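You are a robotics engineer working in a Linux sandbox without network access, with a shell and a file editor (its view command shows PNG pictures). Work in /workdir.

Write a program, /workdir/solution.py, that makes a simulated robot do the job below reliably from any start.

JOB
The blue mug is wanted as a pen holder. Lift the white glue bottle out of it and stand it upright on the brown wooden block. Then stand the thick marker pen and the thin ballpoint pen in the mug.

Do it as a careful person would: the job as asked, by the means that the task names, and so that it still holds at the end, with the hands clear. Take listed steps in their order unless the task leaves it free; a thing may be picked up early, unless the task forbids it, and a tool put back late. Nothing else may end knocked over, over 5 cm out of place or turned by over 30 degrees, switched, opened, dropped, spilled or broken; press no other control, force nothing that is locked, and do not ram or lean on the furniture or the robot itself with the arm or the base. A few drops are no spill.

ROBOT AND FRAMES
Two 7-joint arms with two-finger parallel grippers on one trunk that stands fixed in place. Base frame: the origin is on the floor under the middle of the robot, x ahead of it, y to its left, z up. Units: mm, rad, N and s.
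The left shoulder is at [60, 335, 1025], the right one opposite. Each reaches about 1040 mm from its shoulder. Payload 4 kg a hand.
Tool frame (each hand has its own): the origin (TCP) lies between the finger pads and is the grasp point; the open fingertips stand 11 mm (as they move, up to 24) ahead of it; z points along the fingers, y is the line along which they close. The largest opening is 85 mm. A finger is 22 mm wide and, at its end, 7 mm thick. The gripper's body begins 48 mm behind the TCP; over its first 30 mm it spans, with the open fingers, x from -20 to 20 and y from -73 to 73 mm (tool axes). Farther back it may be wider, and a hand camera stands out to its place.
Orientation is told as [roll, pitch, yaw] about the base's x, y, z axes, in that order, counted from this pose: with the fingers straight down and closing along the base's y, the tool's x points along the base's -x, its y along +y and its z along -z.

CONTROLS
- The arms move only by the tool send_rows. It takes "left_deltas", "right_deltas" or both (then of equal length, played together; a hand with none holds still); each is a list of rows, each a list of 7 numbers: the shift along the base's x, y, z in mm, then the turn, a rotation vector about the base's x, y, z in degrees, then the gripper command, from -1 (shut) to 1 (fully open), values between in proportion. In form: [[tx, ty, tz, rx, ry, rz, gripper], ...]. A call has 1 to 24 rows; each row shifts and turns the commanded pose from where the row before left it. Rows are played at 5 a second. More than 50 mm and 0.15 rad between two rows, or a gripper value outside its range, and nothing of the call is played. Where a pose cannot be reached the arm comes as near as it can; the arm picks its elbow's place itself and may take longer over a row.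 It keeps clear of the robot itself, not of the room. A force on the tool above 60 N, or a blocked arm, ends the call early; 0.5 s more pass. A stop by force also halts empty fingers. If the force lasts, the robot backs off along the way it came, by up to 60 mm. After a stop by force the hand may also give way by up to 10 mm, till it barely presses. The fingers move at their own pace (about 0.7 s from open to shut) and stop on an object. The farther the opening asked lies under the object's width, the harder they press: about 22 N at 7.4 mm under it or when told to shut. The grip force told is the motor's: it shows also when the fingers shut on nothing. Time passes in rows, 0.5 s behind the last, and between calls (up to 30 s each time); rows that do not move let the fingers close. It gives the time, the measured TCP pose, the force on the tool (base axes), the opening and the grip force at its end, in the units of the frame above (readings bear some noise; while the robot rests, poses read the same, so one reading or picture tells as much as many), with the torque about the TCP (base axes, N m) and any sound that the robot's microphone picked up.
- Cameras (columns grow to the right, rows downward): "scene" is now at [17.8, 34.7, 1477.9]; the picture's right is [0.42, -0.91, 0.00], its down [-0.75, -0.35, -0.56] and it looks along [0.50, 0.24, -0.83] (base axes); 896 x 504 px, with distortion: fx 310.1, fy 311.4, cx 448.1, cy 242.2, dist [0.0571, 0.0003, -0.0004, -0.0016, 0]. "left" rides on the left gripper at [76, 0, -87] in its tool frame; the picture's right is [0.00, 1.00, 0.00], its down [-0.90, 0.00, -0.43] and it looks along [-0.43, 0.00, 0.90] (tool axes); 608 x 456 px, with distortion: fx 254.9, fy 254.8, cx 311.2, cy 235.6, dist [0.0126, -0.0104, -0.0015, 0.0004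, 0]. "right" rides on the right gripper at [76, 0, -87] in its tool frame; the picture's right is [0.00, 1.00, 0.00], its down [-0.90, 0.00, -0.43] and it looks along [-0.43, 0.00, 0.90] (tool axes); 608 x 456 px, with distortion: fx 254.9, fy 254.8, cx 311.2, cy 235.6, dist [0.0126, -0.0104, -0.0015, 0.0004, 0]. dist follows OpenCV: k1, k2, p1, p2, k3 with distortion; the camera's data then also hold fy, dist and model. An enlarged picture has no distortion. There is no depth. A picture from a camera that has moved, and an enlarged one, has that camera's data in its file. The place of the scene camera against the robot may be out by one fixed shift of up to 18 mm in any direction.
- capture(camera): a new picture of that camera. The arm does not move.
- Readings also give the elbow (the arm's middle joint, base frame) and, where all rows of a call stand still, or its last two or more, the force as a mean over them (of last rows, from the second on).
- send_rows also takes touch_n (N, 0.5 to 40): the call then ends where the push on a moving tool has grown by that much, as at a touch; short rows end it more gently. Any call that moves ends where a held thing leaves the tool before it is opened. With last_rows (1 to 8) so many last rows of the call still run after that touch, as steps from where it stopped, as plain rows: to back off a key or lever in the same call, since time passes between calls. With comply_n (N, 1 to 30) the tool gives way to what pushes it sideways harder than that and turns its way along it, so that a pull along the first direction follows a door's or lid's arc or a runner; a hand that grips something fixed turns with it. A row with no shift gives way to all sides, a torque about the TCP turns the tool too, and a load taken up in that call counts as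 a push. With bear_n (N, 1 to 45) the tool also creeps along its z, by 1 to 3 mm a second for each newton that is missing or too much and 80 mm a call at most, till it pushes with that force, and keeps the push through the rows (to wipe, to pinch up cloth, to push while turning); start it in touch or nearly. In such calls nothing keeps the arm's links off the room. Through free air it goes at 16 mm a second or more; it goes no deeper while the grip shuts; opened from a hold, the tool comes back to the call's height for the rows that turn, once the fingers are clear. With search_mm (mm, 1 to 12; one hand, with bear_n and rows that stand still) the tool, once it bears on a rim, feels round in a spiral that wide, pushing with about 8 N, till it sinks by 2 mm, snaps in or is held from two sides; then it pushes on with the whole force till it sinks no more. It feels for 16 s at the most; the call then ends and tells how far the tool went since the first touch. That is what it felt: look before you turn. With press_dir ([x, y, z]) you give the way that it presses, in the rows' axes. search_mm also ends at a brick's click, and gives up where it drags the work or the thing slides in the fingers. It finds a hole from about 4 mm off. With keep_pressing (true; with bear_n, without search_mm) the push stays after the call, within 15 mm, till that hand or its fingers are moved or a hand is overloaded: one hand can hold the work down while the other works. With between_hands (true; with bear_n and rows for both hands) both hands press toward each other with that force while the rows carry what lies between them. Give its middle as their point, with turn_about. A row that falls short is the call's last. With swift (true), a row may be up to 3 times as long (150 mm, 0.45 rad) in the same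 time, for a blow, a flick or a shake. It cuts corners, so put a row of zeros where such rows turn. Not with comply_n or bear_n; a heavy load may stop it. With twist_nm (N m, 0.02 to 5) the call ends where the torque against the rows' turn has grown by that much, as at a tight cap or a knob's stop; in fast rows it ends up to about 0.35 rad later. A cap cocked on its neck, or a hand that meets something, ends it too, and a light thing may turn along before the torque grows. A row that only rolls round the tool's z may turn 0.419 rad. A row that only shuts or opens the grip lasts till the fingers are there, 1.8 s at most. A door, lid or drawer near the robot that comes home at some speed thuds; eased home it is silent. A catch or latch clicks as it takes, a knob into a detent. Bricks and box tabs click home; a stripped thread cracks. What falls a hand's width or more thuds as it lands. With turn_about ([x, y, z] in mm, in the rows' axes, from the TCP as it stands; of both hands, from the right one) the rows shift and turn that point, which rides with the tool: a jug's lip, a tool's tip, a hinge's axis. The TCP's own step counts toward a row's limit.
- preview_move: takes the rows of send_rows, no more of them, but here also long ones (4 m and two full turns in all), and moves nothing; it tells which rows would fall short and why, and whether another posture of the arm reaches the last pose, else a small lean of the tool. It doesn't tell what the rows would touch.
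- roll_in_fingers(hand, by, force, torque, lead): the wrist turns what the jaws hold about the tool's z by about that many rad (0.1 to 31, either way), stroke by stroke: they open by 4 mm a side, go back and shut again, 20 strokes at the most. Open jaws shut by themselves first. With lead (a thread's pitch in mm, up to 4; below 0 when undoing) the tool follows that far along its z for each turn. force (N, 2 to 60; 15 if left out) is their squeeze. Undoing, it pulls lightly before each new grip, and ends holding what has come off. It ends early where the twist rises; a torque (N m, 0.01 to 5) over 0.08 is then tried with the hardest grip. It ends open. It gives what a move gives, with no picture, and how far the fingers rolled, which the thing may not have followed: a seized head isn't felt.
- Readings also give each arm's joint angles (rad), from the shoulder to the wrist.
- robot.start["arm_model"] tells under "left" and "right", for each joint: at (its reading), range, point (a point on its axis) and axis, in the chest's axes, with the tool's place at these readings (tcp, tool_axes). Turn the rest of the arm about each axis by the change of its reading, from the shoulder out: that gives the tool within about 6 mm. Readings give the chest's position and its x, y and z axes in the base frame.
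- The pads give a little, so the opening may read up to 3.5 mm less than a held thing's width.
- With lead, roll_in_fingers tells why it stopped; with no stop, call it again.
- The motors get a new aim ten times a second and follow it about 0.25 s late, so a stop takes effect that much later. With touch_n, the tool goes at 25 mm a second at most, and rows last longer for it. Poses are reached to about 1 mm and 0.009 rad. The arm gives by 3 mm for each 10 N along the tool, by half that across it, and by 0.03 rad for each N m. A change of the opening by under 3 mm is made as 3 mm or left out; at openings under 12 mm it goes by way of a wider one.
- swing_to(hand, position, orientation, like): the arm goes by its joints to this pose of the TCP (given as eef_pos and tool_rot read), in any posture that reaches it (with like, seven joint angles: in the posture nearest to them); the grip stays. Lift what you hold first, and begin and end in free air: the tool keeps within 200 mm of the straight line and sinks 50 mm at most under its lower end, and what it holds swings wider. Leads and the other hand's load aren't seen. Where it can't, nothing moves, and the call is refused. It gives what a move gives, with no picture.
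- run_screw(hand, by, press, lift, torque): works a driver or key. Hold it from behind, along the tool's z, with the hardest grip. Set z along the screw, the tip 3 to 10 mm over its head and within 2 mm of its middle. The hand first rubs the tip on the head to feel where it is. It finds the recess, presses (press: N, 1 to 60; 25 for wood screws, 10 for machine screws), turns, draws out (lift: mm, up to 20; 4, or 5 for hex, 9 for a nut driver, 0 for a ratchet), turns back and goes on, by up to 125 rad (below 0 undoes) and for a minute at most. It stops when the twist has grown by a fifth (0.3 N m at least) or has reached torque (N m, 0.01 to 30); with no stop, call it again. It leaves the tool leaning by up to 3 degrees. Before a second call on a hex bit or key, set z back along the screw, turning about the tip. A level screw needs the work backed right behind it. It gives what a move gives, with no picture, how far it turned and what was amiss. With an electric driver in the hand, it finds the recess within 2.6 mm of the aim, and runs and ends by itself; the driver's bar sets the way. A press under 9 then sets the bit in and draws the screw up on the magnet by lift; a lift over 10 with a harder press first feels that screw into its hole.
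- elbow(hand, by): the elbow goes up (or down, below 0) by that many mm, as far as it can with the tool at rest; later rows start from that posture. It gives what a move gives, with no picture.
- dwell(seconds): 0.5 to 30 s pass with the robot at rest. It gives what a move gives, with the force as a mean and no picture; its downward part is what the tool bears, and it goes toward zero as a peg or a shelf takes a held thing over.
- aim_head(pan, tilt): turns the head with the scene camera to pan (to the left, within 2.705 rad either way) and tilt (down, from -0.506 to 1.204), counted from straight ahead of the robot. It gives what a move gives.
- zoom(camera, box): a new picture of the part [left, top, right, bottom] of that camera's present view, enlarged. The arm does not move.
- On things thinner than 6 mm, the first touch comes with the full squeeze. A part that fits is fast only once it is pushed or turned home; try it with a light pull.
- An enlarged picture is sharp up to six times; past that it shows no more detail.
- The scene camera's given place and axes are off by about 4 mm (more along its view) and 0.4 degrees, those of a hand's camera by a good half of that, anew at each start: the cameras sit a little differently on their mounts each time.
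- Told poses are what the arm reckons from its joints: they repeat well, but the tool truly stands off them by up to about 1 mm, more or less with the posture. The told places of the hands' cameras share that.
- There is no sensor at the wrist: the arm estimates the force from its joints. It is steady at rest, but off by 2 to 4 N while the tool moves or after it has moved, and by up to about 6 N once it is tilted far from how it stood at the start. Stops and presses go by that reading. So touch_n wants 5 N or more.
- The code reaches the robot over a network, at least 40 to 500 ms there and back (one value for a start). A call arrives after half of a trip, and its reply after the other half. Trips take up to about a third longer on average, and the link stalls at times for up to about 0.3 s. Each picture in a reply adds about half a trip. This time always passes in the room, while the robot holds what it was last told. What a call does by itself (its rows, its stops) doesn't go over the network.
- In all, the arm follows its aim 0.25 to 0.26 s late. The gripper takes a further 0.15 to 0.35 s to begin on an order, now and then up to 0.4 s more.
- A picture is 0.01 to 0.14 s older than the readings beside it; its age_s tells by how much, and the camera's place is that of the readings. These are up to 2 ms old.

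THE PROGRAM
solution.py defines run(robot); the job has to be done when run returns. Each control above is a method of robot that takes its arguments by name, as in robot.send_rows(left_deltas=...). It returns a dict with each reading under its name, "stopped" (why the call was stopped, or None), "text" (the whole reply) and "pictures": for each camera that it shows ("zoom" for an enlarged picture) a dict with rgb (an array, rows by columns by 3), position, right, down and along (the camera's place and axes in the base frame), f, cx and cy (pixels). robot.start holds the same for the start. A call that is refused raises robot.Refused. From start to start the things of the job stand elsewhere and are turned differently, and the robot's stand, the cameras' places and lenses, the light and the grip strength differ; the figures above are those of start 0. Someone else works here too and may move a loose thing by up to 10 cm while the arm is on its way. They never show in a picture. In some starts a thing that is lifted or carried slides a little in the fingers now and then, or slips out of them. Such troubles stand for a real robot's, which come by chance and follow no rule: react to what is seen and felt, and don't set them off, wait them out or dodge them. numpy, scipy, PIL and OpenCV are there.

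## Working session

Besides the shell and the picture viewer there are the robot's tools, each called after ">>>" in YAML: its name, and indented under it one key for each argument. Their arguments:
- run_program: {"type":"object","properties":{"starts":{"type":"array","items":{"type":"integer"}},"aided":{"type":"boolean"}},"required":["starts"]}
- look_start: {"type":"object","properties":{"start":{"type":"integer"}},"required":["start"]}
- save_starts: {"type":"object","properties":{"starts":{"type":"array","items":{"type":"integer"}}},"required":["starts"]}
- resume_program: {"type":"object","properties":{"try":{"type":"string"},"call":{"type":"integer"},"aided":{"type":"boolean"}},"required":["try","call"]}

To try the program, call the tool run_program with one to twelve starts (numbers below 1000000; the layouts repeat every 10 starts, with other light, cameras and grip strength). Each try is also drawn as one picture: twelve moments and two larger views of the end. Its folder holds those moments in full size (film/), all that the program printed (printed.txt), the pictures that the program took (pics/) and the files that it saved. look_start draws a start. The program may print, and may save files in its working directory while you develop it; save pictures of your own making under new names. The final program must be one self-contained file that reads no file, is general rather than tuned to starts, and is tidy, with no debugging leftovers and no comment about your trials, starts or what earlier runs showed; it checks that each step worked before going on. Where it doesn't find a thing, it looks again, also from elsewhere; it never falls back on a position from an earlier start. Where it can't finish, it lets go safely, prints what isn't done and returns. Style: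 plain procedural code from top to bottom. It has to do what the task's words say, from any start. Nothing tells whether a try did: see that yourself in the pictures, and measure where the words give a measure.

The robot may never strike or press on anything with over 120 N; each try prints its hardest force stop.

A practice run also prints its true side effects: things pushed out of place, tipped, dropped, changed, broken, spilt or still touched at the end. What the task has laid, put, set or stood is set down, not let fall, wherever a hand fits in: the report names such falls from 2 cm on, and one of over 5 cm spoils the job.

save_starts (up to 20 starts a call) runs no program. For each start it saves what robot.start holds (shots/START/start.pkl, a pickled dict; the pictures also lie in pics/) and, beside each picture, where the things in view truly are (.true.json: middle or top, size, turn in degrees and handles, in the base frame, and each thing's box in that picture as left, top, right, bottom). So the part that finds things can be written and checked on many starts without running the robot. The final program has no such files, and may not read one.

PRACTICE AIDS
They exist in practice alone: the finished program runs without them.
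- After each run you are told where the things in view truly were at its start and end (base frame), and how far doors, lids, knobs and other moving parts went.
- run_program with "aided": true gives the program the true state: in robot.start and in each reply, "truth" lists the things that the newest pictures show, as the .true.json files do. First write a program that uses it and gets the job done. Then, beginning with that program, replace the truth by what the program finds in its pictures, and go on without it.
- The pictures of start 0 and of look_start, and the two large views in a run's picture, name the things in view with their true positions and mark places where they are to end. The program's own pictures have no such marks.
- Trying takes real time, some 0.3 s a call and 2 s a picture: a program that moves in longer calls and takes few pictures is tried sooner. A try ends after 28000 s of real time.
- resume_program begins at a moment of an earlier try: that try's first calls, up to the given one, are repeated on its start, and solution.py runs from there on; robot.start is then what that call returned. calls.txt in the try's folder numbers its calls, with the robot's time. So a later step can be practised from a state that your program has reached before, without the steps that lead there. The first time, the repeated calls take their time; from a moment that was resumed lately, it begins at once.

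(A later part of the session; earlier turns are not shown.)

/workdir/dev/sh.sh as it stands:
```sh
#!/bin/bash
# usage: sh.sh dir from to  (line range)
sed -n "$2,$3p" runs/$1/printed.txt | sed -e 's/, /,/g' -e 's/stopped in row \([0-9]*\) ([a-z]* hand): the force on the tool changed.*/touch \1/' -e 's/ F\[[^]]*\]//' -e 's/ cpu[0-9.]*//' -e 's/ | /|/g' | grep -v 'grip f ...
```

>>> run_program:
  starts: [61,62,64,66]
  aided: true

```text
start 61: the program ran to its end; ended at 213 s after 136 calls; force stops 0; side effects: none; picture: runs/014_start61/film.png
truly, at the start (base frame, mm): glue bottle middle [820.0, 120.0, 859.0], turned -90.0 degrees; burnishing block middle [866.0, -79.0, 776.0], turned -21.0 degrees; marker pen middle [677.0, 226.0, 774.0], turned -153.0 degrees; mug middle [820.0, 102.0, 812.0], turned -90.0 degrees; ballpoint pen middle [720.0, -40.0, 769.0], turned -90.0 degrees
truly, at the end (base frame, mm): glue bottle middle [865.0, -72.0, 874.0], turned -87.0 degrees; burnishing block middle [866.0, -79.0, 776.0], turned -21.0 degrees; marker pen middle [840.0, 118.0, 839.0], turned 4.0 degrees; mug middle [820.0, 102.0, 812.0], turned -90.0 degrees; ballpoint pen middle [829.0, 105.0, 827.0], turned 175.0 degrees; scrubbing brush middle [757.0, -210.0, 802.0], turned 0.0 degrees
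truly, parts that move: desk lamp switch slides from 0 (shut) to 2 (open) mm: -0 at the start, -0 to -0 on the way, -0 at the end
p foot [-82.3   1.   80.2] top [17.9  1.  17.7] axis [-48.6   0.   30.3]
  plan left cost4.81 goal[797, 125, 896, -58, -1, 54]  [-41.2  -0.6   3.7 -17.8 -11.   10. ] cpu0.7
   t184 l n4 [802, 121, 1044, -58, -1, 54] w8.7 F[2.1, 1.5, 1.8] q[-0.3, 0.9, -0.6, 1.0, -0.5, 0.8, 1.2]  
LOOK18 tb765.7 cpu1.1  | mug m0.88 s1.4 d[-15,9,1] | bot m0.72 s1.8 d[1,1,0] | blo m0.77 s1.4 d[1,2,1] | mar m0.53 s0.9 d[-3,3,0] | bal held m0.56 s1.5 @[811, 103, 988] y134 e-86 d[-1,1,0]
   grip foot [-84.3   1.   80.2] top [15.9  1.  17.7] axis [-48.6   0.   30.3]
  plan left cost3.98 goal[797, 125, 898, -58, -1, 54]  [-41.2  -0.6   3.7 -17.8 -11.   10. ] cpu0.6
   t189 l n5 [801, 120, 1001, -58, -1, 54] w8.7 F[1.5, 2.2, 2.2] q[-0.3, 0.9, -0.6, 1.1, -0.5, 0.7, 1.3]  
LOOK19 tb765.7 cpu1.2  | mug m0.88 s1.4 d[-15,9,1] | bot m0.74 s1.9 d[1,0,0] | blo m0.77 s1.4 d[1,1,1] | mar m0.54 s0.9 d[-4,2,0] | bal held m0.57 s1.1 @[810, 102, 944] y130 e-86 d[-2,1,0]
   grip foot [-84.3   1.   80.2] top [15.9  1.  17.7] axis [-48.6   0.   30.3]
  plan left cost4.44 goal[797, 124, 898, -58, -1, 54]  [-41.2  -0.6   3.7 -17.8 -11.   10. ] cpu0.7
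   t192 l n1 [802, 119, 1002, -58, 0, 54] w8.7 F[0.9, 1.6, 1.9] q[-0.3, 0.9, -0.6, 1.1, -0.5, 0.7, 1.3]  
   t197 l n24 [797, 124, 910, -58, -1, 55] w8.7 F[-0.2, 2.2, 2.7] q[-0.3, 1.1, -0.7, 1.2, -0.5, 0.6, 1.5]  
   t200 l n13 [797, 125, 898, -58, -1, 55] w8.7 F[-0.6, 1.7, 2.3] q[-0.3, 1.1, -0.7, 1.2, -0.5, 0.6, 1.5]  
LOOK20 tb765.7 cpu1.3  | mug m0.88 s1.3 d[-15,10,1] | bot m0.74 s2.2 d[0,1,0] | blo m0.78 s1.3 d[1,2,1] | mar m0.55 s1.2 d[-4,2,0] | bal held m0.63 s0.5 @[806, 107, 842] y134 e-86 d[-1,1,1]
   grip foot [-84.3   1.   80.2] top [15.9  1.  17.7] axis [-48.6   0.   30.3]
   t204 l n1 [797, 125, 899, -58, -1, 55] w20.8 F[-0.5, 1.6, 2.1] q[-0.3, 1.1, -0.7, 1.2, -0.5, 0.6, 1.5]  
   t206 l n10 [784, 146, 948, -58, -1, 55] w20.8 F[1.2, 0.7, 1.8] q[-0.4, 1.0, -0.7, 1.2, -0.5, 0.6, 1.5]  
   t210 l n13 [479, 339, 1080, -50, 0, 55] w20.8 F[0.4, 1.0, 2.4] q[-1.0, 0.2, -0.4, 2.0, -1.0, 1.1, 2.0]  
   t211 l n1 [480, 340, 1080, -50, 0, 55] w85.2 F[0.8, 0.7, 3.1] q[-1.0, 0.2, -0.4, 2.0, -1.0, 1.1, 2.0]  
   elbow {'hand': 'left', 'by': 200} [-1.0, 0.2, -0.4, 2.0, -1.0, 1.1, 2.0] None
LOOK21 tb765.7 cpu1.9  | mug m0.82 s2.2 d[-16,9,1] | bot m0.75 s2.0 d[1,1,0] | blo m0.76 s1.3 d[0,2,1] | mar m0.61 s1.3 d[-6,4,0] | bal m0.67 s1.0 @[831, 107, 828] y176 e-66 d[2,2,1]
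Done: the glue bottle stands on the block, and both pens stand in the mug.
real 198 cpu 38

start 62: the program ran to its end; ended at 431 s after 261 calls; force stops 0; side effects: none; picture: runs/014_start62/film.png
truly, at the start (base frame, mm): glue bottle middle [820.0, 70.0, 859.0], turned -90.0 degrees; burnishing block middle [917.0, 100.0, 776.0], turned -85.0 degrees; marker pen middle [641.0, -152.0, 774.0], turned 123.0 degrees; mug middle [820.0, 52.0, 812.0], turned -90.0 degrees; ballpoint pen middle [720.0, -90.0, 769.0], turned -90.0 degrees
truly, at the end (base frame, mm): glue bottle middle [790.0, 249.0, 852.0], turned -77.0 degrees; burnishing block middle [917.0, 100.0, 776.0], turned -85.0 degrees; marker pen middle [641.0, -152.0, 774.0], turned 123.0 degrees; mug middle [820.0, 52.0, 812.0], turned -90.0 degrees; ballpoint pen middle [720.0, -90.0, 769.0], turned -90.0 degrees; scrubbing brush middle [757.0, -260.0, 802.0], turned 0.0 degrees
 | mug m0.82 s1.5 d[-1,-2,0] | bot held m0.63 s1.3 d[-2,-1,-1] | blo UNSEEN m-0.09 s1.0 d[0,0,0] | mar m0.70 s1.4 d[-3,-2,0] | bal m0.44 s1.2 d[-3,0,0]
   grip foot [-93.2   0.  125.6] top [19.4  0.  -8.3] axis [ 36.9   0.  -43.8]
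  NO PLAN
CLOSE_IN set() bottle
  plan left cost0.49 goal[779, 252, 921, -9, 0, 40]  [ -2.8   0.    0.   13.  250.    0. ] cpu0.3
   t398 l n9 [778, 252, 1041, -10, 0, 40] w29.7 F[-1.0, -0.7, -6.4] q[0.1, 0.6, 0.0, 1.3, -0.1, 0.6, 0.2]  
LOOK41 tb764.5 cpu1.3  | mug m0.81 s2.7 d[-1,-2,0] | bot held m0.66 s1.3 @[788, 250, 973] y102 e90 d[-2,-1,0] | blo m0.50 s1.9 d[-1,0,0] | mar m0.74 s2.5 d[-3,-3,0] | bal m0.55 s2.4 d[-2,0,0]
   grip foot [-93.2   0.  125.6] top [19.4  0.  -8.3] axis [ 36.9   0.  -43.8]
  plan left cost-0.21 goal[779, 252, 921, -9, 0, 40]  [ -2.8   0.    0.   13.  250.    0. ] cpu0.3
   t406 l n10 [778, 251, 956, -10, 0, 40] w29.7 F[0.0, 0.5, -4.9] q[0.1, 0.7, -0.0, 1.5, -0.1, 0.3, 0.2]  
LOOK42 tb764.5 cpu1.3  | mug m0.86 s2.3 d[-1,-2,0] | bot held m0.75 s1.4 @[788, 250, 888] y102 e90 d[-2,-1,0] | blo m0.57 s1.6 d[-1,-1,0] | mar m0.72 s1.8 d[-3,-2,0] | bal m0.60 s2.5 d[-3,-1,0]
   grip foot [-93.2   0.  125.6] top [19.4  0.  -8.3] axis [ 36.9   0.  -43.8]
  plan left cost-0.21 goal[779, 252, 921, -9, 0, 40]  [ -2.8   0.    0.   13.  250.    0. ] cpu0.4
   t411 l n1 [779, 252, 955, -10, 0, 40] w29.7 F[-0.7, -1.6, -7.1] q[0.1, 0.7, -0.0, 1.5, -0.1, 0.3, 0.2]  
   t413 l n6 [779, 250, 933, -9, 0, 40] w29.7 F[-2.8, -1.7, -3.9] q[0.1, 0.7, -0.0, 1.5, -0.1, 0.3, 0.2]  
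   t417 l n24 [779, 251, 920, -9, 0, 40] w29.7 F[-0.2, -0.5, -1.9] q[0.1, 0.7, -0.0, 1.5, -0.1, 0.2, 0.2] STOP stopped in row 19 (left hand): the force on the tool changed by as much as  
   t419 l n1 [778, 251, 921, -9, 0, 40] w54.9 F[-2.8, -1.8, -3.8] q[0.1, 0.7, -0.0, 1.5, -0.1, 0.2, 0.2]  
   t422 l n10 [760, 254, 972, -9, 0, 40] w54.9 F[-0.7, -0.2, -2.8] q[0.1, 0.6, -0.0, 1.5, -0.1, 0.3, 0.2]  
   t425 l n13 [481, 341, 1080, -50, 0, 55] w54.9 F[-2.0, 0.0, -3.8] q[-1.4, 0.3, -0.8, 2.0, -0.9, 1.0, 2.0]  
   t427 l n1 [481, 341, 1080, -50, 0, 55] w84.8 F[-1.4, -0.3, -4.1] q[-1.4, 0.3, -0.8, 2.0, -0.9, 1.0, 2.0]  
   elbow {'hand': 'left', 'by': 200} [-1.1, 0.2, -0.5, 2.0, -1.0, 1.1, 2.0] None
LOOK43 tb764.4 cpu1.4  | mug m0.90 s2.1 d[-1,-3,-1] | bot m0.79 s2.0 d[-2,0,0] | blo m0.48 s1.7 d[-2,-1,-1] | mar m0.75 s2.6 d[-3,-2,-1] | bal m0.56 s2.9 d[-2,0,0]
Not done: the bottle to the block, the marker to the mug, the ballpoint to the mug
real 381 cpu 67

start 64: the program ran to its end; ended at 225 s after 134 calls; force stops 0; side effects: none; picture: runs/014_start64/film.png
truly, at the start (base frame, mm): glue bottle middle [720.0, 20.0, 859.0], turned -90.0 degrees; burnishing block middle [748.0, -173.0, 776.0], turned 145.0 degrees; marker pen middle [566.0, 81.0, 774.0], turned 113.0 degrees; mug middle [720.0, 2.0, 812.0], turned -90.0 degrees; ballpoint pen middle [620.0, -140.0, 769.0], turned -90.0 degrees; scrubbing brush middle [657.0, -310.0, 802.0], turned 0.0 degrees
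truly, at the end (base frame, mm): glue bottle middle [748.0, -172.0, 874.0], turned -116.0 degrees; burnishing block middle [748.0, -173.0, 776.0], turned 145.0 degrees; marker pen middle [726.0, 39.0, 839.0], turned -121.0 degrees; mug middle [720.0, 2.0, 812.0], turned -90.0 degrees; ballpoint pen middle [740.0, 26.0, 828.0], turned -113.0 degrees; scrubbing brush middle [657.0, -310.0, 802.0], turned 0.0 degrees; belt blank middle [690.0, 406.0, 737.0], its own corners [[1100.0, 413.0, 770.0], [486.0, 423.0, 771.0], [466.0, 403.0, 489.0], [1010.0, 383.0, 773.0]], 100% lying open; belt blank middle [687.0, 397.0, 726.0], its own corners [[1102.0, 402.0, 761.0], [476.0, 388.0, 618.0], [482.0, 320.0, 459.0], [1015.0, 371.0, 772.0]], 100% lying open; belt blank middle [702.0, 410.0, 734.0], its own corners [[1127.0, 405.0, 762.0], [471.0, 373.0, 489.0], [470.0, 355.0, 494.0], [1035.0, 384.0, 770.0]], 100% lying open; belt blank middle [703.0, 383.0, 733.0], its own corners [[1125.0, 373.0, 761.0], [496.0, 421.0, 765.0], [486.0, 326.0, 491.0], [1036.0, 348.0, 769.0]], 100% lying open; belt blank middle [692.0, 448.0, 717.0], its own corners [[1063.0, 438.0, 772.0], [424.0, 474.0, 695.0], [422.0, 445.0, 389.0], [1152.0, 410.0, 766.0]], 100% lying open; belt blank middle [723.0, 388.0, 731.0], its own corners [[1180.0, 381.0, 761.0], [491.0, 424.0, 764.0], [484.0, 330.0, 473.0], [1119.0, 363.0, 766.0]], 100% lying open; belt blank middle [701.0, 457.0, 718.0], its own corners [[1164.0, 472.0, 768.0], [425.0, 475.0, 404.0], [426.0, 457.0, 403.0], [983.0, 432.0, 770.0]], 100% lying open; belt blank middle [670.0, 397.0, 692.0], its own corners [[1093.0, 387.0, 769.0], [452.0, 443.0, 588.0], [455.0, 412.0, 319.0], [761.0, 348.0, 766.0]], 100% lying open; belt blank middle [692.0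, 433.0, 718.0], its own corners [[707.0, 456.0, 766.0], [465.0, 437.0, 540.0], [470.0, 406.0, 410.0], [1044.0, 409.0, 770.0]], 100% lying open; belt blank middle [703.0, 382.0, 718.0], its own corners [[1143.0, 358.0, 761.0], [492.0, 412.0, 761.0], [488.0, 384.0, 418.0], [1083.0, 339.0, 761.0]], 100% lying open
7, 22, 1, 51] w8.7 F[1.2, -2.4, -0.3] q[0.9, 0.8, 0.2, 1.0, 0.7, 1.0, -1.4]  
LOOK17 tb764.7 cpu1.5  | mug m0.90 s1.7 d[1,-1,0] | bot m0.74 s1.0 d[0,1,0] | blo m0.83 s0.8 d[1,1,0] | mar m0.74 s0.7 d[-1,-2,0] | bal held m0.55 s1.0 @[739, 7, 990] y-168 e-87 d[-1,-1,0]
   grip foot [-79.9  -0.   86.4] top [15.1 -0.  16.4] axis [-46.1  -0.   34. ]
  plan left cost3.07 goal[717, -2, 898, 22, 1, 51]  [ 48.2   0.9   2.6   9.8 -14.1   9.7] cpu0.7
   t193 l n6 [722, -2, 1001, 22, 1, 51] w8.7 F[-0.4, -1.9, 1.4] q[0.9, 0.9, 0.3, 1.1, 0.8, 1.0, -1.5]  
LOOK18 tb764.7 cpu1.3  | mug m0.90 s1.3 d[1,0,0] | bot m0.80 s1.2 d[-1,1,0] | blo m0.83 s0.6 d[0,1,0] | mar m0.56 s0.9 d[-1,-2,0] | bal held m0.28 s0.9 @[739, 7, 943] y180 e-87 d[-1,0,-1]
   grip foot [-79.9  -0.   86.4] top [15.1 -0.  16.4] axis [-46.1  -0.   34. ]
  plan left cost3.14 goal[717, -1, 898, 22, 1, 51]  [ 48.2   0.9   2.6   9.8 -14.1   9.7] cpu0.6
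   t196 l n1 [722, -2, 1002, 22, 1, 51] w8.7 F[-0.2, -0.3, 1.0] q[0.9, 0.8, 0.3, 1.1, 0.8, 1.0, -1.5]  
   t202 l n24 [717, -2, 910, 22, 1, 51] w8.7 F[0.4, -2.6, 1.3] q[0.9, 1.0, 0.3, 1.2, 0.8, 0.8, -1.7]  
   t205 l n13 [717, -1, 898, 22, 1, 51] w8.7 F[-0.7, -2.9, 0.8] q[0.9, 1.0, 0.3, 1.2, 0.8, 0.8, -1.7]  
LOOK19 tb764.7 cpu2.3  | mug m0.92 s0.9 d[1,0,0] | bot m0.78 s1.2 d[-2,0,0] | blo m0.76 s0.5 d[0,1,0] | mar m0.65 s0.9 @[716, 355, 774] y177 e0 d[-12,316,-65] | bal held m0.22 s0.3 @[735, 7, 840] y180 e-87 d[0,0,0]
   grip foot [-79.9  -0.   86.4] top [15.1 -0.  16.4] axis [-46.1  -0.   34. ]
   t209 l n1 [717, -1, 898, 22, 1, 51] w20.7 F[-0.4, -2.7, 1.8] q[0.9, 1.0, 0.3, 1.2, 0.8, 0.8, -1.7]  
   t212 l n10 [695, -11, 948, 22, 1, 51] w20.7 F[-0.2, -4.4, -0.2] q[1.0, 0.9, 0.3, 1.2, 0.8, 0.9, -1.6]  
   t217 l n18 [480, 340, 1079, -50, 0, 55] w20.7 F[1.9, -1.5, 1.4] q[-1.7, 0.8, -1.6, 2.0, -0.1, 0.7, 1.2]  
   t219 l n1 [480, 340, 1079, -50, 0, 55] w85.1 F[2.0, -1.2, 1.3] q[-1.7, 0.8, -1.6, 2.0, -0.1, 0.7, 1.2]  
   elbow {'hand': 'left', 'by': 200} [-1.4, 0.3, -0.8, 2.0, -0.9, 1.0, 2.0] None
LOOK20 tb764.7 cpu1.7  | mug m0.88 s2.0 d[1,-1,0] | bot m0.75 s2.1 d[-1,0,0] | blo m0.84 s1.2 d[1,1,0] | mar m0.72 s1.2 @[725, 38, 838] y-125 e-71 d[-1,-1,-1] | bal UNSEEN m-0.88 s1.4 d[-5,-19,12]
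LOOK21 tb764.7 cpu1.5  | mug m0.87 s2.5 d[1,-1,0] | bot m0.72 s2.8 d[-1,0,0] | blo m0.83 s1.6 d[1,1,0] | mar m0.65 s1.5 d[-1,-1,-1] | bal m0.72 s0.9 @[739, 26, 827] y-107 e-66 d[-1,0,-1]
Done: the glue bottle stands on the block, and both pens stand in the mug.
real 201 cpu 39

start 66: the program ran to its end; ended at 798 s after 521 calls; force stops 0; side effects: none; picture: runs/014_start66/film.png
truly, at the start (base frame, mm): glue bottle middle [770.0, 20.0, 859.0], turned -90.0 degrees; burnishing block middle [894.0, -84.0, 776.0], turned 97.0 degrees; marker pen middle [585.0, 33.0, 774.0], turned -84.0 degrees; mug middle [770.0, 2.0, 812.0], turned -90.0 degrees; ballpoint pen middle [670.0, -140.0, 769.0], turned -90.0 degrees; scrubbing brush middle [707.0, -310.0, 802.0], turned 0.0 degrees
truly, at the end (base frame, mm): glue bottle middle [767.0, -190.0, 852.0], turned -104.0 degrees; burnishing block middle [894.0, -84.0, 776.0], turned 97.0 degrees; marker pen middle [585.0, 33.0, 774.0], turned -84.0 degrees; mug middle [770.0, 2.0, 812.0], turned -90.0 degrees; ballpoint pen middle [670.0, -140.0, 769.0], turned -90.0 degrees; scrubbing brush middle [707.0, -310.0, 802.0], turned 0.0 degrees; belt blank middle [740.0, 406.0, 737.0], its own corners [[1150.0, 413.0, 770.0], [536.0, 423.0, 771.0], [516.0, 403.0, 489.0], [1060.0, 383.0, 773.0]], 100% lying open
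truly, parts that move: desk lamp switch slides from 0 (shut) to 2 (open) mm: -0 at the start, -0 to -0 on the way, -0 at the end; kitchen scale tare button slides from 0 (shut) to 2 (open) mm: -0 at the start, -0 to -0 on the way, -0 at the end
 @[896, -84, 909] y88 e90 d[4,-3,6] | blo UNSEEN m0.30 s1.0 d[3,0,0] | mar m0.43 s1.7 d[-8,-307,0] | bal m0.64 s2.0 d[2,-9,1]
   grip foot [-92.5   5.  123.1] top [ 19.2   5.  -11.6] axis [ 36.6  -0.  -44.1]
CLOSE_IN set() bottle
  plan right cost0.48 goal[764, -191, 919, 14, 0, 40]  [   2.5    0.     0.    47.4 -194.2    0. ] cpu0.3
   t771 r n11 [764, -191, 1035, 14, 0, 39] w29.2 F[1.5, 2.2, -2.7] q[0.3, 0.6, 0.2, 1.4, -0.3, 0.6, 0.3]  
LOOK91 tb765.1 cpu2.0  | mug m0.84 s2.1 d[1,-4,0] | bot held m0.52 s1.8 @[772, -194, 968] y80 e89 d[4,-4,6] | blo m0.67 s2.2 d[0,-2,0] | mar m0.43 s1.7 d[-8,-307,0] | bal m0.57 s1.4 d[2,-5,1]
   grip foot [-92.5   5.  123.1] top [ 19.2   5.  -11.6] axis [ 36.6  -0.  -44.1]
  plan right cost-0.22 goal[764, -191, 919, 14, 0, 40]  [   2.5    0.     0.    47.4 -194.2    0. ] cpu0.4
   t778 r n9 [764, -191, 953, 14, 0, 40] w29.2 F[1.7, 1.3, -1.4] q[0.3, 0.6, 0.1, 1.5, -0.4, 0.3, 0.4]  
LOOK92 tb765.1 cpu1.8  | mug m0.77 s2.4 d[2,-4,0] | bot held m0.58 s0.8 @[773, -194, 887] y80 e90 d[4,-4,6] | blo m0.67 s2.1 d[1,-2,0] | mar m0.41 s1.7 d[-6,-306,0] | bal m0.64 s1.0 d[2,-9,1]
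   grip foot [-92.5   5.  123.1] top [ 19.2   5.  -11.6] axis [ 36.6  -0.  -44.1]
  plan right cost-0.22 goal[764, -191, 919, 14, 0, 40]  [   2.5    0.     0.    47.4 -194.2    0. ] cpu0.3
   t782 r n1 [764, -191, 954, 14, 0, 40] w29.2 F[0.6, 0.7, -2.1] q[0.3, 0.6, 0.1, 1.5, -0.4, 0.3, 0.4]  
   t785 r n6 [763, -191, 930, 14, 0, 40] w29.2 F[0.7, 0.1, -1.2] q[0.2, 0.7, 0.1, 1.5, -0.4, 0.3, 0.4]  
   t787 r n24 [764, -191, 925, 14, 0, 40] w29.2 F[0.9, 2.2, 0.4] q[0.2, 0.7, 0.1, 1.5, -0.4, 0.3, 0.4] STOP stopped in row 11 (right hand): the force on the tool changed by as much as 
   t789 r n1 [764, -191, 926, 14, 0, 40] w54.7 F[0.8, 2.6, 1.9] q[0.2, 0.7, 0.1, 1.5, -0.4, 0.3, 0.4]  
   t792 r n10 [745, -195, 978, 14, 0, 40] w54.7 F[2.3, 0.8, 1.4] q[0.3, 0.6, 0.1, 1.5, -0.4, 0.4, 0.4]  
   t795 r n13 [479, -340, 1080, 49, -1, 55] w54.7 F[1.5, -0.1, 1.7] q[-0.9, 0.2, -0.3, 2.0, -1.0, 1.2, 2.1]  
   t796 r n1 [480, -340, 1080, 50, 0, 55] w85.3 F[1.9, 0.6, 1.7] q[-0.9, 0.2, -0.3, 2.0, -1.0, 1.2, 2.1]  
   elbow {'hand': 'right', 'by': 200} [-0.9, 0.2, -0.3, 2.0, -1.0, 1.2, 2.1] None
LOOK93 tb764.6 cpu1.8  | mug m0.88 s2.0 d[2,-3,0] | bot m0.67 s2.2 d[5,-1,6] | blo m0.55 s1.9 d[2,-1,0] | mar m0.45 s2.5 @[579, -282, 774] y148 e0 d[-6,-315,0] | bal m0.54 s2.9 d[2,-8,0]
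Not done: the bottle to the block, the marker to the mug, the ballpoint to the mug
real 797 cpu 198
```

```bash
cd /workdir; bash dev/sh.sh 014_start62 1 45 | cut -c1-250; echo; bash dev/sh.sh 014_start66 1 60 | cut -c1-250; cat dev/sc.py dev/re2.py dev/mont.py
```

```text
   t6 l n22 [481,341,1080,-50,0,55] w85.1 q[-0.8,0.2,-0.1,2.0,-1.0,1.2,2.1]  
   t12 r n22 [481,-340,1080,50,0,55] w85.1 q[-0.8,0.2,-0.2,2.0,-1.0,1.2,2.1]  
BENCH True 766.6100764199425
LOOK1 tb764.8 |mug m0.92 s2.2 d[-5,-3,0]|bot m0.82 s1.7 @[815,69,859] y93 e90 d[-5,-1,0]|blo m0.84 s1.6 @[910,100,765] y-85 e90 d[-7,0,0]|mar m0.76 s1.4 @[636,-155,774] y124 e0 d[-5,-3,0]|bal m0.68 s2.6 @[714,-91,769] y-90 e0 d[-6
CLOSE_IN {'bottle'} None
  plan left cost1.27 goal[806,72,928,-19,0,40] ('left',0,40) 
   t23 l n15 [807,71,999,-19,0,40] w70.3 q[0.5,0.8,0.3,1.1,-0.4,0.6,0.3]  
LOOK2 tb763.8 |mug m0.90 s1.9 d[-3,-2,-1]|bot m0.71 s2.0 d[-3,0,-1]|blo m0.89 s1.3 d[-3,-1,-1]|mar m0.74 s0.9 d[-5,-3,-1]|bal m0.52 s0.9 d[-5,-1,-1]
  plan left cost1.41 goal[808,73,927,-19,0,40] ('left',0,40) 
   t28 l n1 [808,73,996,-20,0,40] w70.3 q[0.5,0.8,0.3,1.1,-0.4,0.6,0.3]  
   t32 l n15 [808,72,939,-20,0,40] w70.3 q[0.5,0.8,0.3,1.2,-0.5,0.5,0.3]  
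   t35 l n13 [808,72,927,-19,0,40] w70.3 q[0.5,0.8,0.3,1.2,-0.5,0.4,0.3]  
   t37 l n1 [808,73,928,-19,0,40] w29.1 q[0.5,0.8,0.3,1.2,-0.5,0.4,0.3]  
   t41 l n15 [808,73,1041,-19,0,40] w29.1 q[0.5,0.7,0.4,1.0,-0.4,0.7,0.2]  
LOOK3 tb763.8 |mug m0.89 s1.9 d[-2,-2,-1]|bot held m0.64 s1.7 @[817,70,972] y101 e90 d[-3,1,0]|blo m0.58 s1.6 d[-2,-1,-1]|mar m0.74 s1.4 d[-6,-3,-1]|bal m0.49 s1.4 d[-5,0,-1]
CLOSE_IN {'block'} bottle
  plan left cost1.69 goal[906,102,943,-16,0,40]  [-0.6  0.   0.   0.   0.   0. ]
   t46 l n5 [881,109,1040,-16,0,40] w29.1 q[0.4,0.9,0.4,0.7,-0.4,0.9,0.2]  
LOOK4 tb763.8 |mug m0.83 s2.0 d[-3,-3,-1]|bot held m0.60 s1.7 @[890,106,971] y104 e90 d[-3,0,-1]|blo UNSEEN m0.05 s0.8 d[-2,-1,-1]|mar m0.71 s1.1 d[-5,-3,-1]|bal m0.54 s1.1 d[-5,0,-1]
LOOK5 tb763.8 |mug m0.83 s1.5 d[-3,-2,-1]|bot held m0.62 s1.4 d[-3,0,-1]|blo UNSEEN m-0.07 s1.0 d[-2,-1,-1]|mar m0.70 s1.4 d[-5,-3,-1]|bal m0.35 s1.3 d[-5,-1,-1]
  NO PLAN
CLOSE_IN set() bottle
  plan left cost0.49 goal[776,228,921,-10,0,40]  [ -1.2   0.    0.    9.9 226.5   0. ]
   t56 l n8 [775,228,1041,-10,0,40] w29.1 q[0.3,0.6,0.3,1.3,-0.4,0.6,0.4]  
LOOK6 tb764.4 |mug m0.79 s2.6 d[-2,-3,-1]|bot held m0.59 s1.4 @[784,226,972] y110 e90 d[-4,0,0]|blo m0.50 s1.9 d[-2,-1,-1]|mar m0.76 s2.4 d[-5,-3,-1]|bal m0.53 s2.4 d[-4,-2,0]
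  plan left cost-0.21 goal[776,228,921,-10,0,40]  [ -1.2   0.    0.    9.9 226.5   0. ]
   t63 l n9 [776,229,956,-9,0,40] w29.1 q[0.3,0.7,0.2,1.5,-0.5,0.4,0.4]  
LOOK7 tb764.4 |mug m0.84 s2.5 d[-2,-3,-1]|bot held m0.72 s1.4 @[785,228,886] y110 e90 d[-4,0,-2]|blo m0.57 s1.6 d[-2,-1,-1]|mar m0.72 s1.8 d[-4,-3,-1]|bal m0.67 s2.1 d[-4,-2,0]
  plan left cost-0.21 goal[776,228,921,-10,0,40]  [ -1.2   0.    0.    9.9 226.5   0. ]
   t67 l n1 [775,228,956,-10,0,41] w29.1 q[0.3,0.7,0.2,1.5,-0.5,0.3,0.5]  
   t70 l n6 [775,228,933,-10,0,40] w29.1 q[0.2,0.7,0.2,1.5,-0.5,0.3,0.5]  
   t75 l n24 [776,228,921,-9,0,41] w29.1 q[0.2,0.7,0.2,1.5,-0.5,0.2,0.5] STOP touch 21
   t76 l n1 [775,228,921,-9,0,41] w54.9 q[0.2,0.7,0.2,1.5,-0.5,0.2,0.5]  
   t79 l n10 [758,231,972,-9,0,40] w54.9 q[0.3,0.6,0.2,1.5,-0.5,0.4,0.4]  
   t83 l n13 [480,340,1080,-50,0,55] w54.9 q[-0.8,0.2,-0.2,2.0,-1.0,1.2,2.1]  
   t85 l n1 [480,340,1080,-50,0,55] w85.1 q[-0.8,0.2,-0.2,2.0,-1.0,1.2,2.1]  
   elbow {'hand': 'left','by': 200} [-0.8,0.2,-0.2,2.0,-1.0,1.2,2.1] None
LOOK8 tb764.6 |mug m0.90 s2.0 d[-2,-3,0]|bot m0.79 s2.0 d[-3,-1,0]|blo m0.47 s1.5 d[-4,0,0]|mar m0.74 s2.7 d[-5,-3,0]|bal m0.57 s2.8 d[-4,-3,0]
CLOSE_IN {'bottle'} None
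  plan left cost1.20 goal[776,227,920,-9,0,40] ('left',0,40) 

   t6 l n22 [479,341,1081,-50,0,55] w85.3 q[-0.3,0.2,0.5,2.0,-1.1,1.3,2.1]  
   t12 r n22 [480,-340,1080,50,0,55] w85.3 q[-0.9,0.2,-0.3,2.0,-1.0,1.2,2.1]  
BENCH True 768.6442526102625
LOOK1 tb766.6 |mug m0.91 s2.3 d[3,0,2]|bot m0.80 s1.7 @[772,22,861] y136 e90 d[2,2,2]|blo m0.80 s1.8 @[897,-83,767] y99 e90 d[3,1,2]|mar m0.58 s1.0 @[566,-273,776] y144 e0 d[-19,-306,2]|bal m0.62 s2.7 @[672,-136,771] y-90 e0 d[2,4
CLOSE_IN {'bottle'} None
  plan right cost1.14 goal[764,18,930,27,0,40] ('right',0,40) 
   t22 r n16 [765,19,1000,27,0,40] w70.4 q[0.6,0.8,0.2,1.1,-0.3,0.6,0.2]  
LOOK2 tb767.5 |mug m0.90 s1.5 d[2,-1,3]|bot m0.75 s1.7 d[1,0,3]|blo m0.82 s1.6 d[1,0,3]|mar m0.52 s1.6 @[576,-268,777] y144 e0 d[-9,-301,3]|bal m0.61 s0.7 d[1,2,3]
  plan right cost1.11 goal[763,16,931,27,0,40] ('right',0,40) 
   t26 r n1 [763,16,1000,26,0,40] w70.4 q[0.6,0.7,0.2,1.1,-0.3,0.6,0.2]  
   t30 r n15 [763,17,944,26,0,40] w70.4 q[0.5,0.8,0.2,1.2,-0.3,0.4,0.2]  
   t33 r n13 [763,17,930,27,0,40] w70.4 q[0.5,0.8,0.2,1.2,-0.3,0.4,0.2]  
   t34 r n1 [763,16,930,27,0,40] w29.2 q[0.5,0.8,0.2,1.2,-0.3,0.4,0.2]  
   t38 r n15 [764,16,1043,27,0,40] w28.9 q[0.6,0.7,0.3,1.1,-0.3,0.7,0.2]  
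LOOK3 tb767.6 |mug m0.91 s1.5 d[2,-2,3]|bot held m0.55 s0.8 @[771,21,975] y135 e90 d[1,2,10]|blo m0.67 s1.9 d[1,0,3]|mar m0.53 s1.7 d[-12,-298,3]|bal m0.60 s1.2 d[1,2,3]
CLOSE_IN {'block'} bottle
  plan right cost1.08 goal[887,-85,946,11,0,40]  [-5.8  0.   0.   0.   0.   0. ]
   t43 r n8 [873,-89,1044,11,0,40] w28.9 q[0.4,0.9,0.4,0.7,-0.3,0.9,-0.0]  
LOOK4 tb767.6 |mug m0.90 s1.5 d[3,-3,3]|bot held m0.49 s2.2 @[887,-89,962] y119 e86 d[7,0,2]|blo m0.40 s1.1 d[1,0,3]|mar m0.53 s1.7 d[-12,-298,3]|bal m0.59 s2.0 d[1,2,3]
  plan right cost5.95 goal[886,-84,960,17,0,36]  [0.5 0.  0.  0.  0.  0. ]
   t48 r n3 [847,-95,1058,17,0,36] w28.9 q[0.4,0.9,0.3,0.7,-0.3,1.0,0.1]  
LOOK5 tb767.5 |mug m0.84 s1.6 d[2,-3,3]|bot held m0.48 s2.1 @[856,-95,976] y125 e90 d[7,0,2]|blo m0.61 s1.6 d[0,-1,3]|mar m0.54 s1.7 d[-13,-298,3]|bal m0.51 s0.9 d[1,2,3]
  plan right cost4.58 goal[886,-85,960,17,0,36]  [0.5 0.  0.  0.  0.  0. ]
   t55 r n7 [872,-90,994,17,0,36] w28.9 q[0.4,1.0,0.3,0.6,-0.3,0.9,0.1]  
LOOK6 tb767.5 |mug m0.90 s1.5 d[3,-3,3]|bot held m0.61 s1.0 @[880,-91,911] y125 e90 d[7,-1,1]|blo m0.44 s1.1 d[1,-1,3]|mar m0.53 s1.7 d[-14,-297,3]|bal m0.54 s2.0 d[0,3,3]
  plan right cost4.95 goal[886,-84,960,17,0,36]  [0.5 0.  0.  0.  0.  0. ]
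   t60 r n2 [886,-85,995,17,0,37] w28.9 q[0.3,1.0,0.3,0.5,-0.3,1.0,0.1]  
   t61 r n6 [885,-84,972,17,0,36] w28.9 q[0.4,1.0,0.3,0.6,-0.3,0.9,0.1]  
   t66 r n24 [886,-84,960,17,0,36] w28.9 q[0.4,1.1,0.3,0.6,-0.3,0.9,0.1] STOP touch 19
LOOK7 tb767.6 |mug m0.90 s1.5 d[3,-3,3]|bot held m0.65 s1.1 @[895,-85,877] y125 e90 d[8,0,1]|blo UNSEEN m0.10 s0.9 d[2,1,3]|mar m0.53 s1.7 d[-13,-298,3]|bal m0.54 s2.0 d[1,3,3]
   t71 r n5 [886,-84,993,18,0,36] w28.9 q[0.3,1.1,0.3,0.5,-0.3,1.0,0.1]  
LOOK8 tb767.6 |mug m0.90 s1.5 d[3,-3,3]|bot held m0.61 s1.0 @[894,-84,910] y126 e90 d[7,0,0]|blo UNSEEN m0.32 s1.0 d[2,1,3]|mar m0.53 s1.7 d[-12,-299,3]|bal m0.52 s2.0 d[1,2,3]
CLOSE_IN {'block'} bottle
  plan right cost6.75 goal[887,-83,960,17,0,36]  [0.5 0.  0.  0.  0.  0. ]
   t75 r n1 [887,-83,995,17,0,36] w28.9 q[0.4,1.0,0.3,0.5,-0.3,1.0,0.1]  
   t77 r n6 [887,-83,972,17,0,37] w28.9 q[0.4,1.0,0.3,0.6,-0.3,0.9,0.1]  
   t82 r n24 [887,-82,959,17,0,37] w28.9 q[0.4,1.1,0.3,0.6,-0.3,0.9,0.1] STOP touch 21
LOOK9 tb767.7 |mug m0.90 s1.5 d[2,-4,3]|bot held m0.65 s1.1 @[896,-82,877] y126 e90 d[7,0,1]|blo UNSEEN m0.04 s0.9 d[2,0,3]|mar m0.52 s1.7 d[-12,-299,3]|bal m0.53 s1.9 d[1,-1,3]
   t86 r n5 [888,-85,994,17,0,36] w28.9 q[0.3,1.1,0.3,0.5,-0.3,1.0,0.1]  
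LOOK10 tb767.7 |mug m0.90 s1.5 d[2,-3,3]|bot held m0.61 s1.0 @[896,-86,911] y125 e90 d[7,-1,1]|blo UNSEEN m0.31 s1.0 d[2,2,3]|mar m0.53 s1.7 d[-12,-299,3]|bal m0.55 s1.9 d[1,2,3]
CLOSE_IN {'block'} bottle
  plan right cost7.27 goal[888,-82,960,17,0,36]  [0.5 0.  0.  0.  0.  0. ]
   t90 r n1 [888,-81,995,18,0,36] w28.9 q[0.3,1.1,0.3,0.5,-0.3,1.0,0.1]  
   t92 r n6 [888,-82,972,17,0,36] w28.9 q[0.4,1.1,0.3,0.6,-0.3,0.9,0.1]  
   t96 r n24 [888,-82,959,17,0,36] w28.9 q[0.4,1.1,0.3,0.6,-0.3,0.9,0.1] STOP touch 18
LOOK11 tb767.7 |mug m0.90 s1.5 d[2,-4,3]|bot held m0.66 s1.1 @[896,-83,877] y125 e90 d[7,-1,1]|blo UNSEEN m0.06 s0.9 d[2,0,3]|mar m0.53 s1.7 d[-12,-299,3]|bal m0.53 s1.9 d[1,1,3]
   t100 r n5 [887,-83,994,18,0,36] w28.9 q[0.3,1.1,0.3,0.5,-0.3,1.0,0.1]  
LOOK12 tb767.7 |mug m0.89 s1.5 d[2,-4,3]|bot held m0.62 s1.0 @[896,-83,912] y126 e90 d[7,-1,1]|blo UNSEEN m0.31 s1.0 d[2,1,3]|mar m0.52 s1.7 d[-11,-299,3]|bal m0.55 s2.0 d[1,-1,3]
CLOSE_IN {'block'} bottle
  plan right cost6.75 goal[887,-82,960,17,0,36]  [0.5 0.  0.  0.  0.  0. ]
# score map of one thing in one look (poses from the run's own state); usage: run look name
exec(open('dev/rp.py').read())
run,name=sys.argv[1],sys.argv[2]
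w0,d0=load(f'runs/{run}/look01.pkl'); look(w0); keep_backdrop(w0,w0.views[0])
rows=[]
for k in sys.argv[3:]:
    w,d=load(f'runs/{run}/look{int(k):02d}.pkl'); w.backdrop=w0.backdrop
    views=[take_view(w,c) for c in CAMERAS]
    if w.held and w.held.name==name:
        pose=tool_frame(w,w.held.hand)@w.held.grip
        if name=='bottle':
            t=d['truth'][NM[name]]; print(t)
            tool=tool_frame(w,w.held.hand); cap=on_axis(pose,142); ax=unit(cap-np.array(t['centre']))
            turn=Rotation.align_vectors([ax],[pose[:3,2]])[0].as_matrix()@pose[:3,:3]
            pose=frame(np.array(t['centre'])-87.5*ax+(w.table-765)*UP,turn)
    else: pose=d['after'][name]
    w.poses[name]=pose
    ev=evidence_for(w,name,views); ims=[]
    for e in ev:
        view,scores,counts,area=e; scores=scores/area; f=judge([e],name,pose); print(k,view.camera,f'm{f.match:.2f} s{f.shown:.2f} merit{f.merit:.2f}')
        drawing,window=paint(view,name,pose)
        im=d['pics'][view.camera]['rgb'][...,::-1].copy()
        if drawing.size==0: continue
        sc=np.take_along_axis(scores[(slice(None),)+window],drawing[None],0)[0]
        crop=im[window].copy(); col=crop.copy(); col[...,1]=np.clip(col[...,1]/2+sc*200,0,255); col[...,2]=np.clip(col[...,2]/2-sc*200,0,255); col[...,0]//=2
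        both=np.hstack([crop,col]); ims.append(cv2.resize(both,(int(both.shape[1]*400/both.shape[0]),400)))
    rows.append(np.hstack(ims))
W=max(r.shape[1] for r in rows)
cv2.imwrite('my/a.png',np.vstack([np.pad(r,((0,0),(0,W-r.shape[1]),(0,0))) for r in rows]))
# replays the looks of a run in sequence with the present vision code
exec(open('dev/rp.py').read())
run=sys.argv[1]; last=int(sys.argv[2]) if len(sys.argv)>2 else 999; quiet=len(sys.argv)>3
w,d=load(f'runs/{run}/look00.pkl'); V0=[take_view(w,c) for c in CAMERAS]; print(run,find_bench(w,V0),round(w.table,1))
for k,f in enumerate(sorted(glob.glob(f'runs/{run}/look*.pkl'))[1:last+1]):
    v,d=load(f); w.read,w.arms,w.robot=v.read,v.arms,v.robot
    if w.held and not v.held and v.poses.get(w.held.name) is not None: w.poses[w.held.name]=v.poses[w.held.name]
    if w.held and not v.held and w.held.name not in v.poses: del w.poses[w.held.name]
    if not (w.held and v.held): w.held=v.held
    seen=look(w)
    if k==0:
        keep_backdrop(w,w.views[0])
    cv2.imwrite(f'my/re{k+1:02d}.jpg',np.hstack([overlay(w,d,x) for x in w.views]))
    r=report(w,d,seen); parts=r.split(' | ')
    if quiet:
        def bad(p):
            m=p.split(' d[')
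            return ('UNSEEN' in p and not 's0.0' in p) or 'held' in p or (len(m)>1 and max(abs(int(x)) for x in m[1][:-1].split(','))>4)
        parts=[p for p in parts[1:] if bad(p)]
        if parts: print(k+1,' | '.join(parts),f'e{np.degrees(np.arcsin(w.poses[w.held.name][2,2].clip(-1,1))):.0f}' if w.held else '')
    else: print(k+1,r)
import sys,cv2,numpy as np
out,cols,h=sys.argv[1],int(sys.argv[2]),int(sys.argv[3])
ims=[cv2.imread(f) for f in sys.argv[4:]]
ims=[cv2.resize(i,(int(i.shape[1]*h/i.shape[0]),h),interpolation=cv2.INTER_AREA) for i in ims]
for i,f in zip(ims,sys.argv[4:]): cv2.putText(i,f.split('/')[-1][:-4],(4,14),0,0.45,(0,255,255),1)
rows=[np.hstack(ims[i:i+cols]) for i in range(0,len(ims),cols)]
W=max(r.shape[1] for r in rows)
cv2.imwrite(out,np.vstack([np.pad(r,((0,0),(0,W-r.shape[1]),(0,0))) for r in rows]))
```

```bash
cd /workdir; cat dev/rp.py; python dev/mont.py my/m.jpg 1 380 runs/014_start62/look01.jpg runs/014_start62/look04.jpg runs/014_start66/look01.jpg runs/014_start66/look07.jpg
```

```text
import pickle,glob,time,sys,json,copy
exec(open('dev/clean.py').read())
np.set_printoptions(precision=1,suppress=True,linewidth=220)
NM={'mug':'mug','bottle':'glue bottle','block':'burnishing block','marker':'marker pen','ballpoint':'ballpoint pen'}
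def load(f):
    d=pickle.load(open(f,'rb'))
    for p in d['pics'].values(): p['rgb']=cv2.imdecode(p['rgb'],1)
    b=d['before']
    w=SimpleNamespace(backdrop=None,read=d['read'],arms=d['arms'],poses=dict(b['poses']),held=b['held'] and SimpleNamespace(**b['held']),belief=b['belief'],table=b['table'],
        cameras={k:SimpleNamespace(**v) for k,v in b['cameras'].items()})
    w.robot=SimpleNamespace(zoom=lambda camera,box:{'pictures':{'zoom':d['pics'][camera]}})
    return w,d
def true_pose(w,n,t):
    tb,w.table=w.table,765.; c=np.array(t['centre'][:2]); a=np.radians(t['yaw'])
    if n=='mug': c=c-18*np.array([np.cos(a),np.sin(a)])
    p=resting_pose(w,n,n in PENS,[*c,a*60]); w.table=tb
    if n in PENS: p[:2,3]+=c-on_axis(p,LENGTH[n]/2)[:2]
    return p
def overlay(w,d,view):
    im=d['pics'][view.camera]['rgb'][...,::-1].copy(); im[~view.free]=im[~view.free]//4*3+np.uint8([0,0,50])
    for n,p in w.poses.items():
        for _,c in PARTS[n]:
            px,dd=project(view,carry(p,c))
            if dd.min()>15: cv2.polylines(im,[outline(px)],True,(0,255,0),1,cv2.LINE_AA,shift=4)
    return cv2.resize(im,(int(im.shape[1]*456/im.shape[0]),456))
def report(w,d,seen):
    s=''
    for n in PARTS:
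        if n not in w.poses: s+=f' | {n[:3]} NONE'; continue
        p=w.poses[n]; fit=judge(evidence_for(w,n,w.views),n,p); c=on_axis(p,LENGTH[n]/2) if n in LENGTH else p[:3,3]
        s+=f" | {n[:3]}{'' if n in seen else ' held' if w.held and w.held.name==n else ' UNSEEN'} m{fit.match:.2f} s{fit.shown:.1f}"
        t=d['truth'].get(NM[n])
        if t:
            if n=='mug': c=carry(p,np.array([[18.,0,47]]))[0]
            if n=='block': c=c+11*UP
            s+=f" d{(c-t['centre']).round().astype(int).tolist()}".replace(', ',',')
    return f'tb{w.table:.1f}'+s
```

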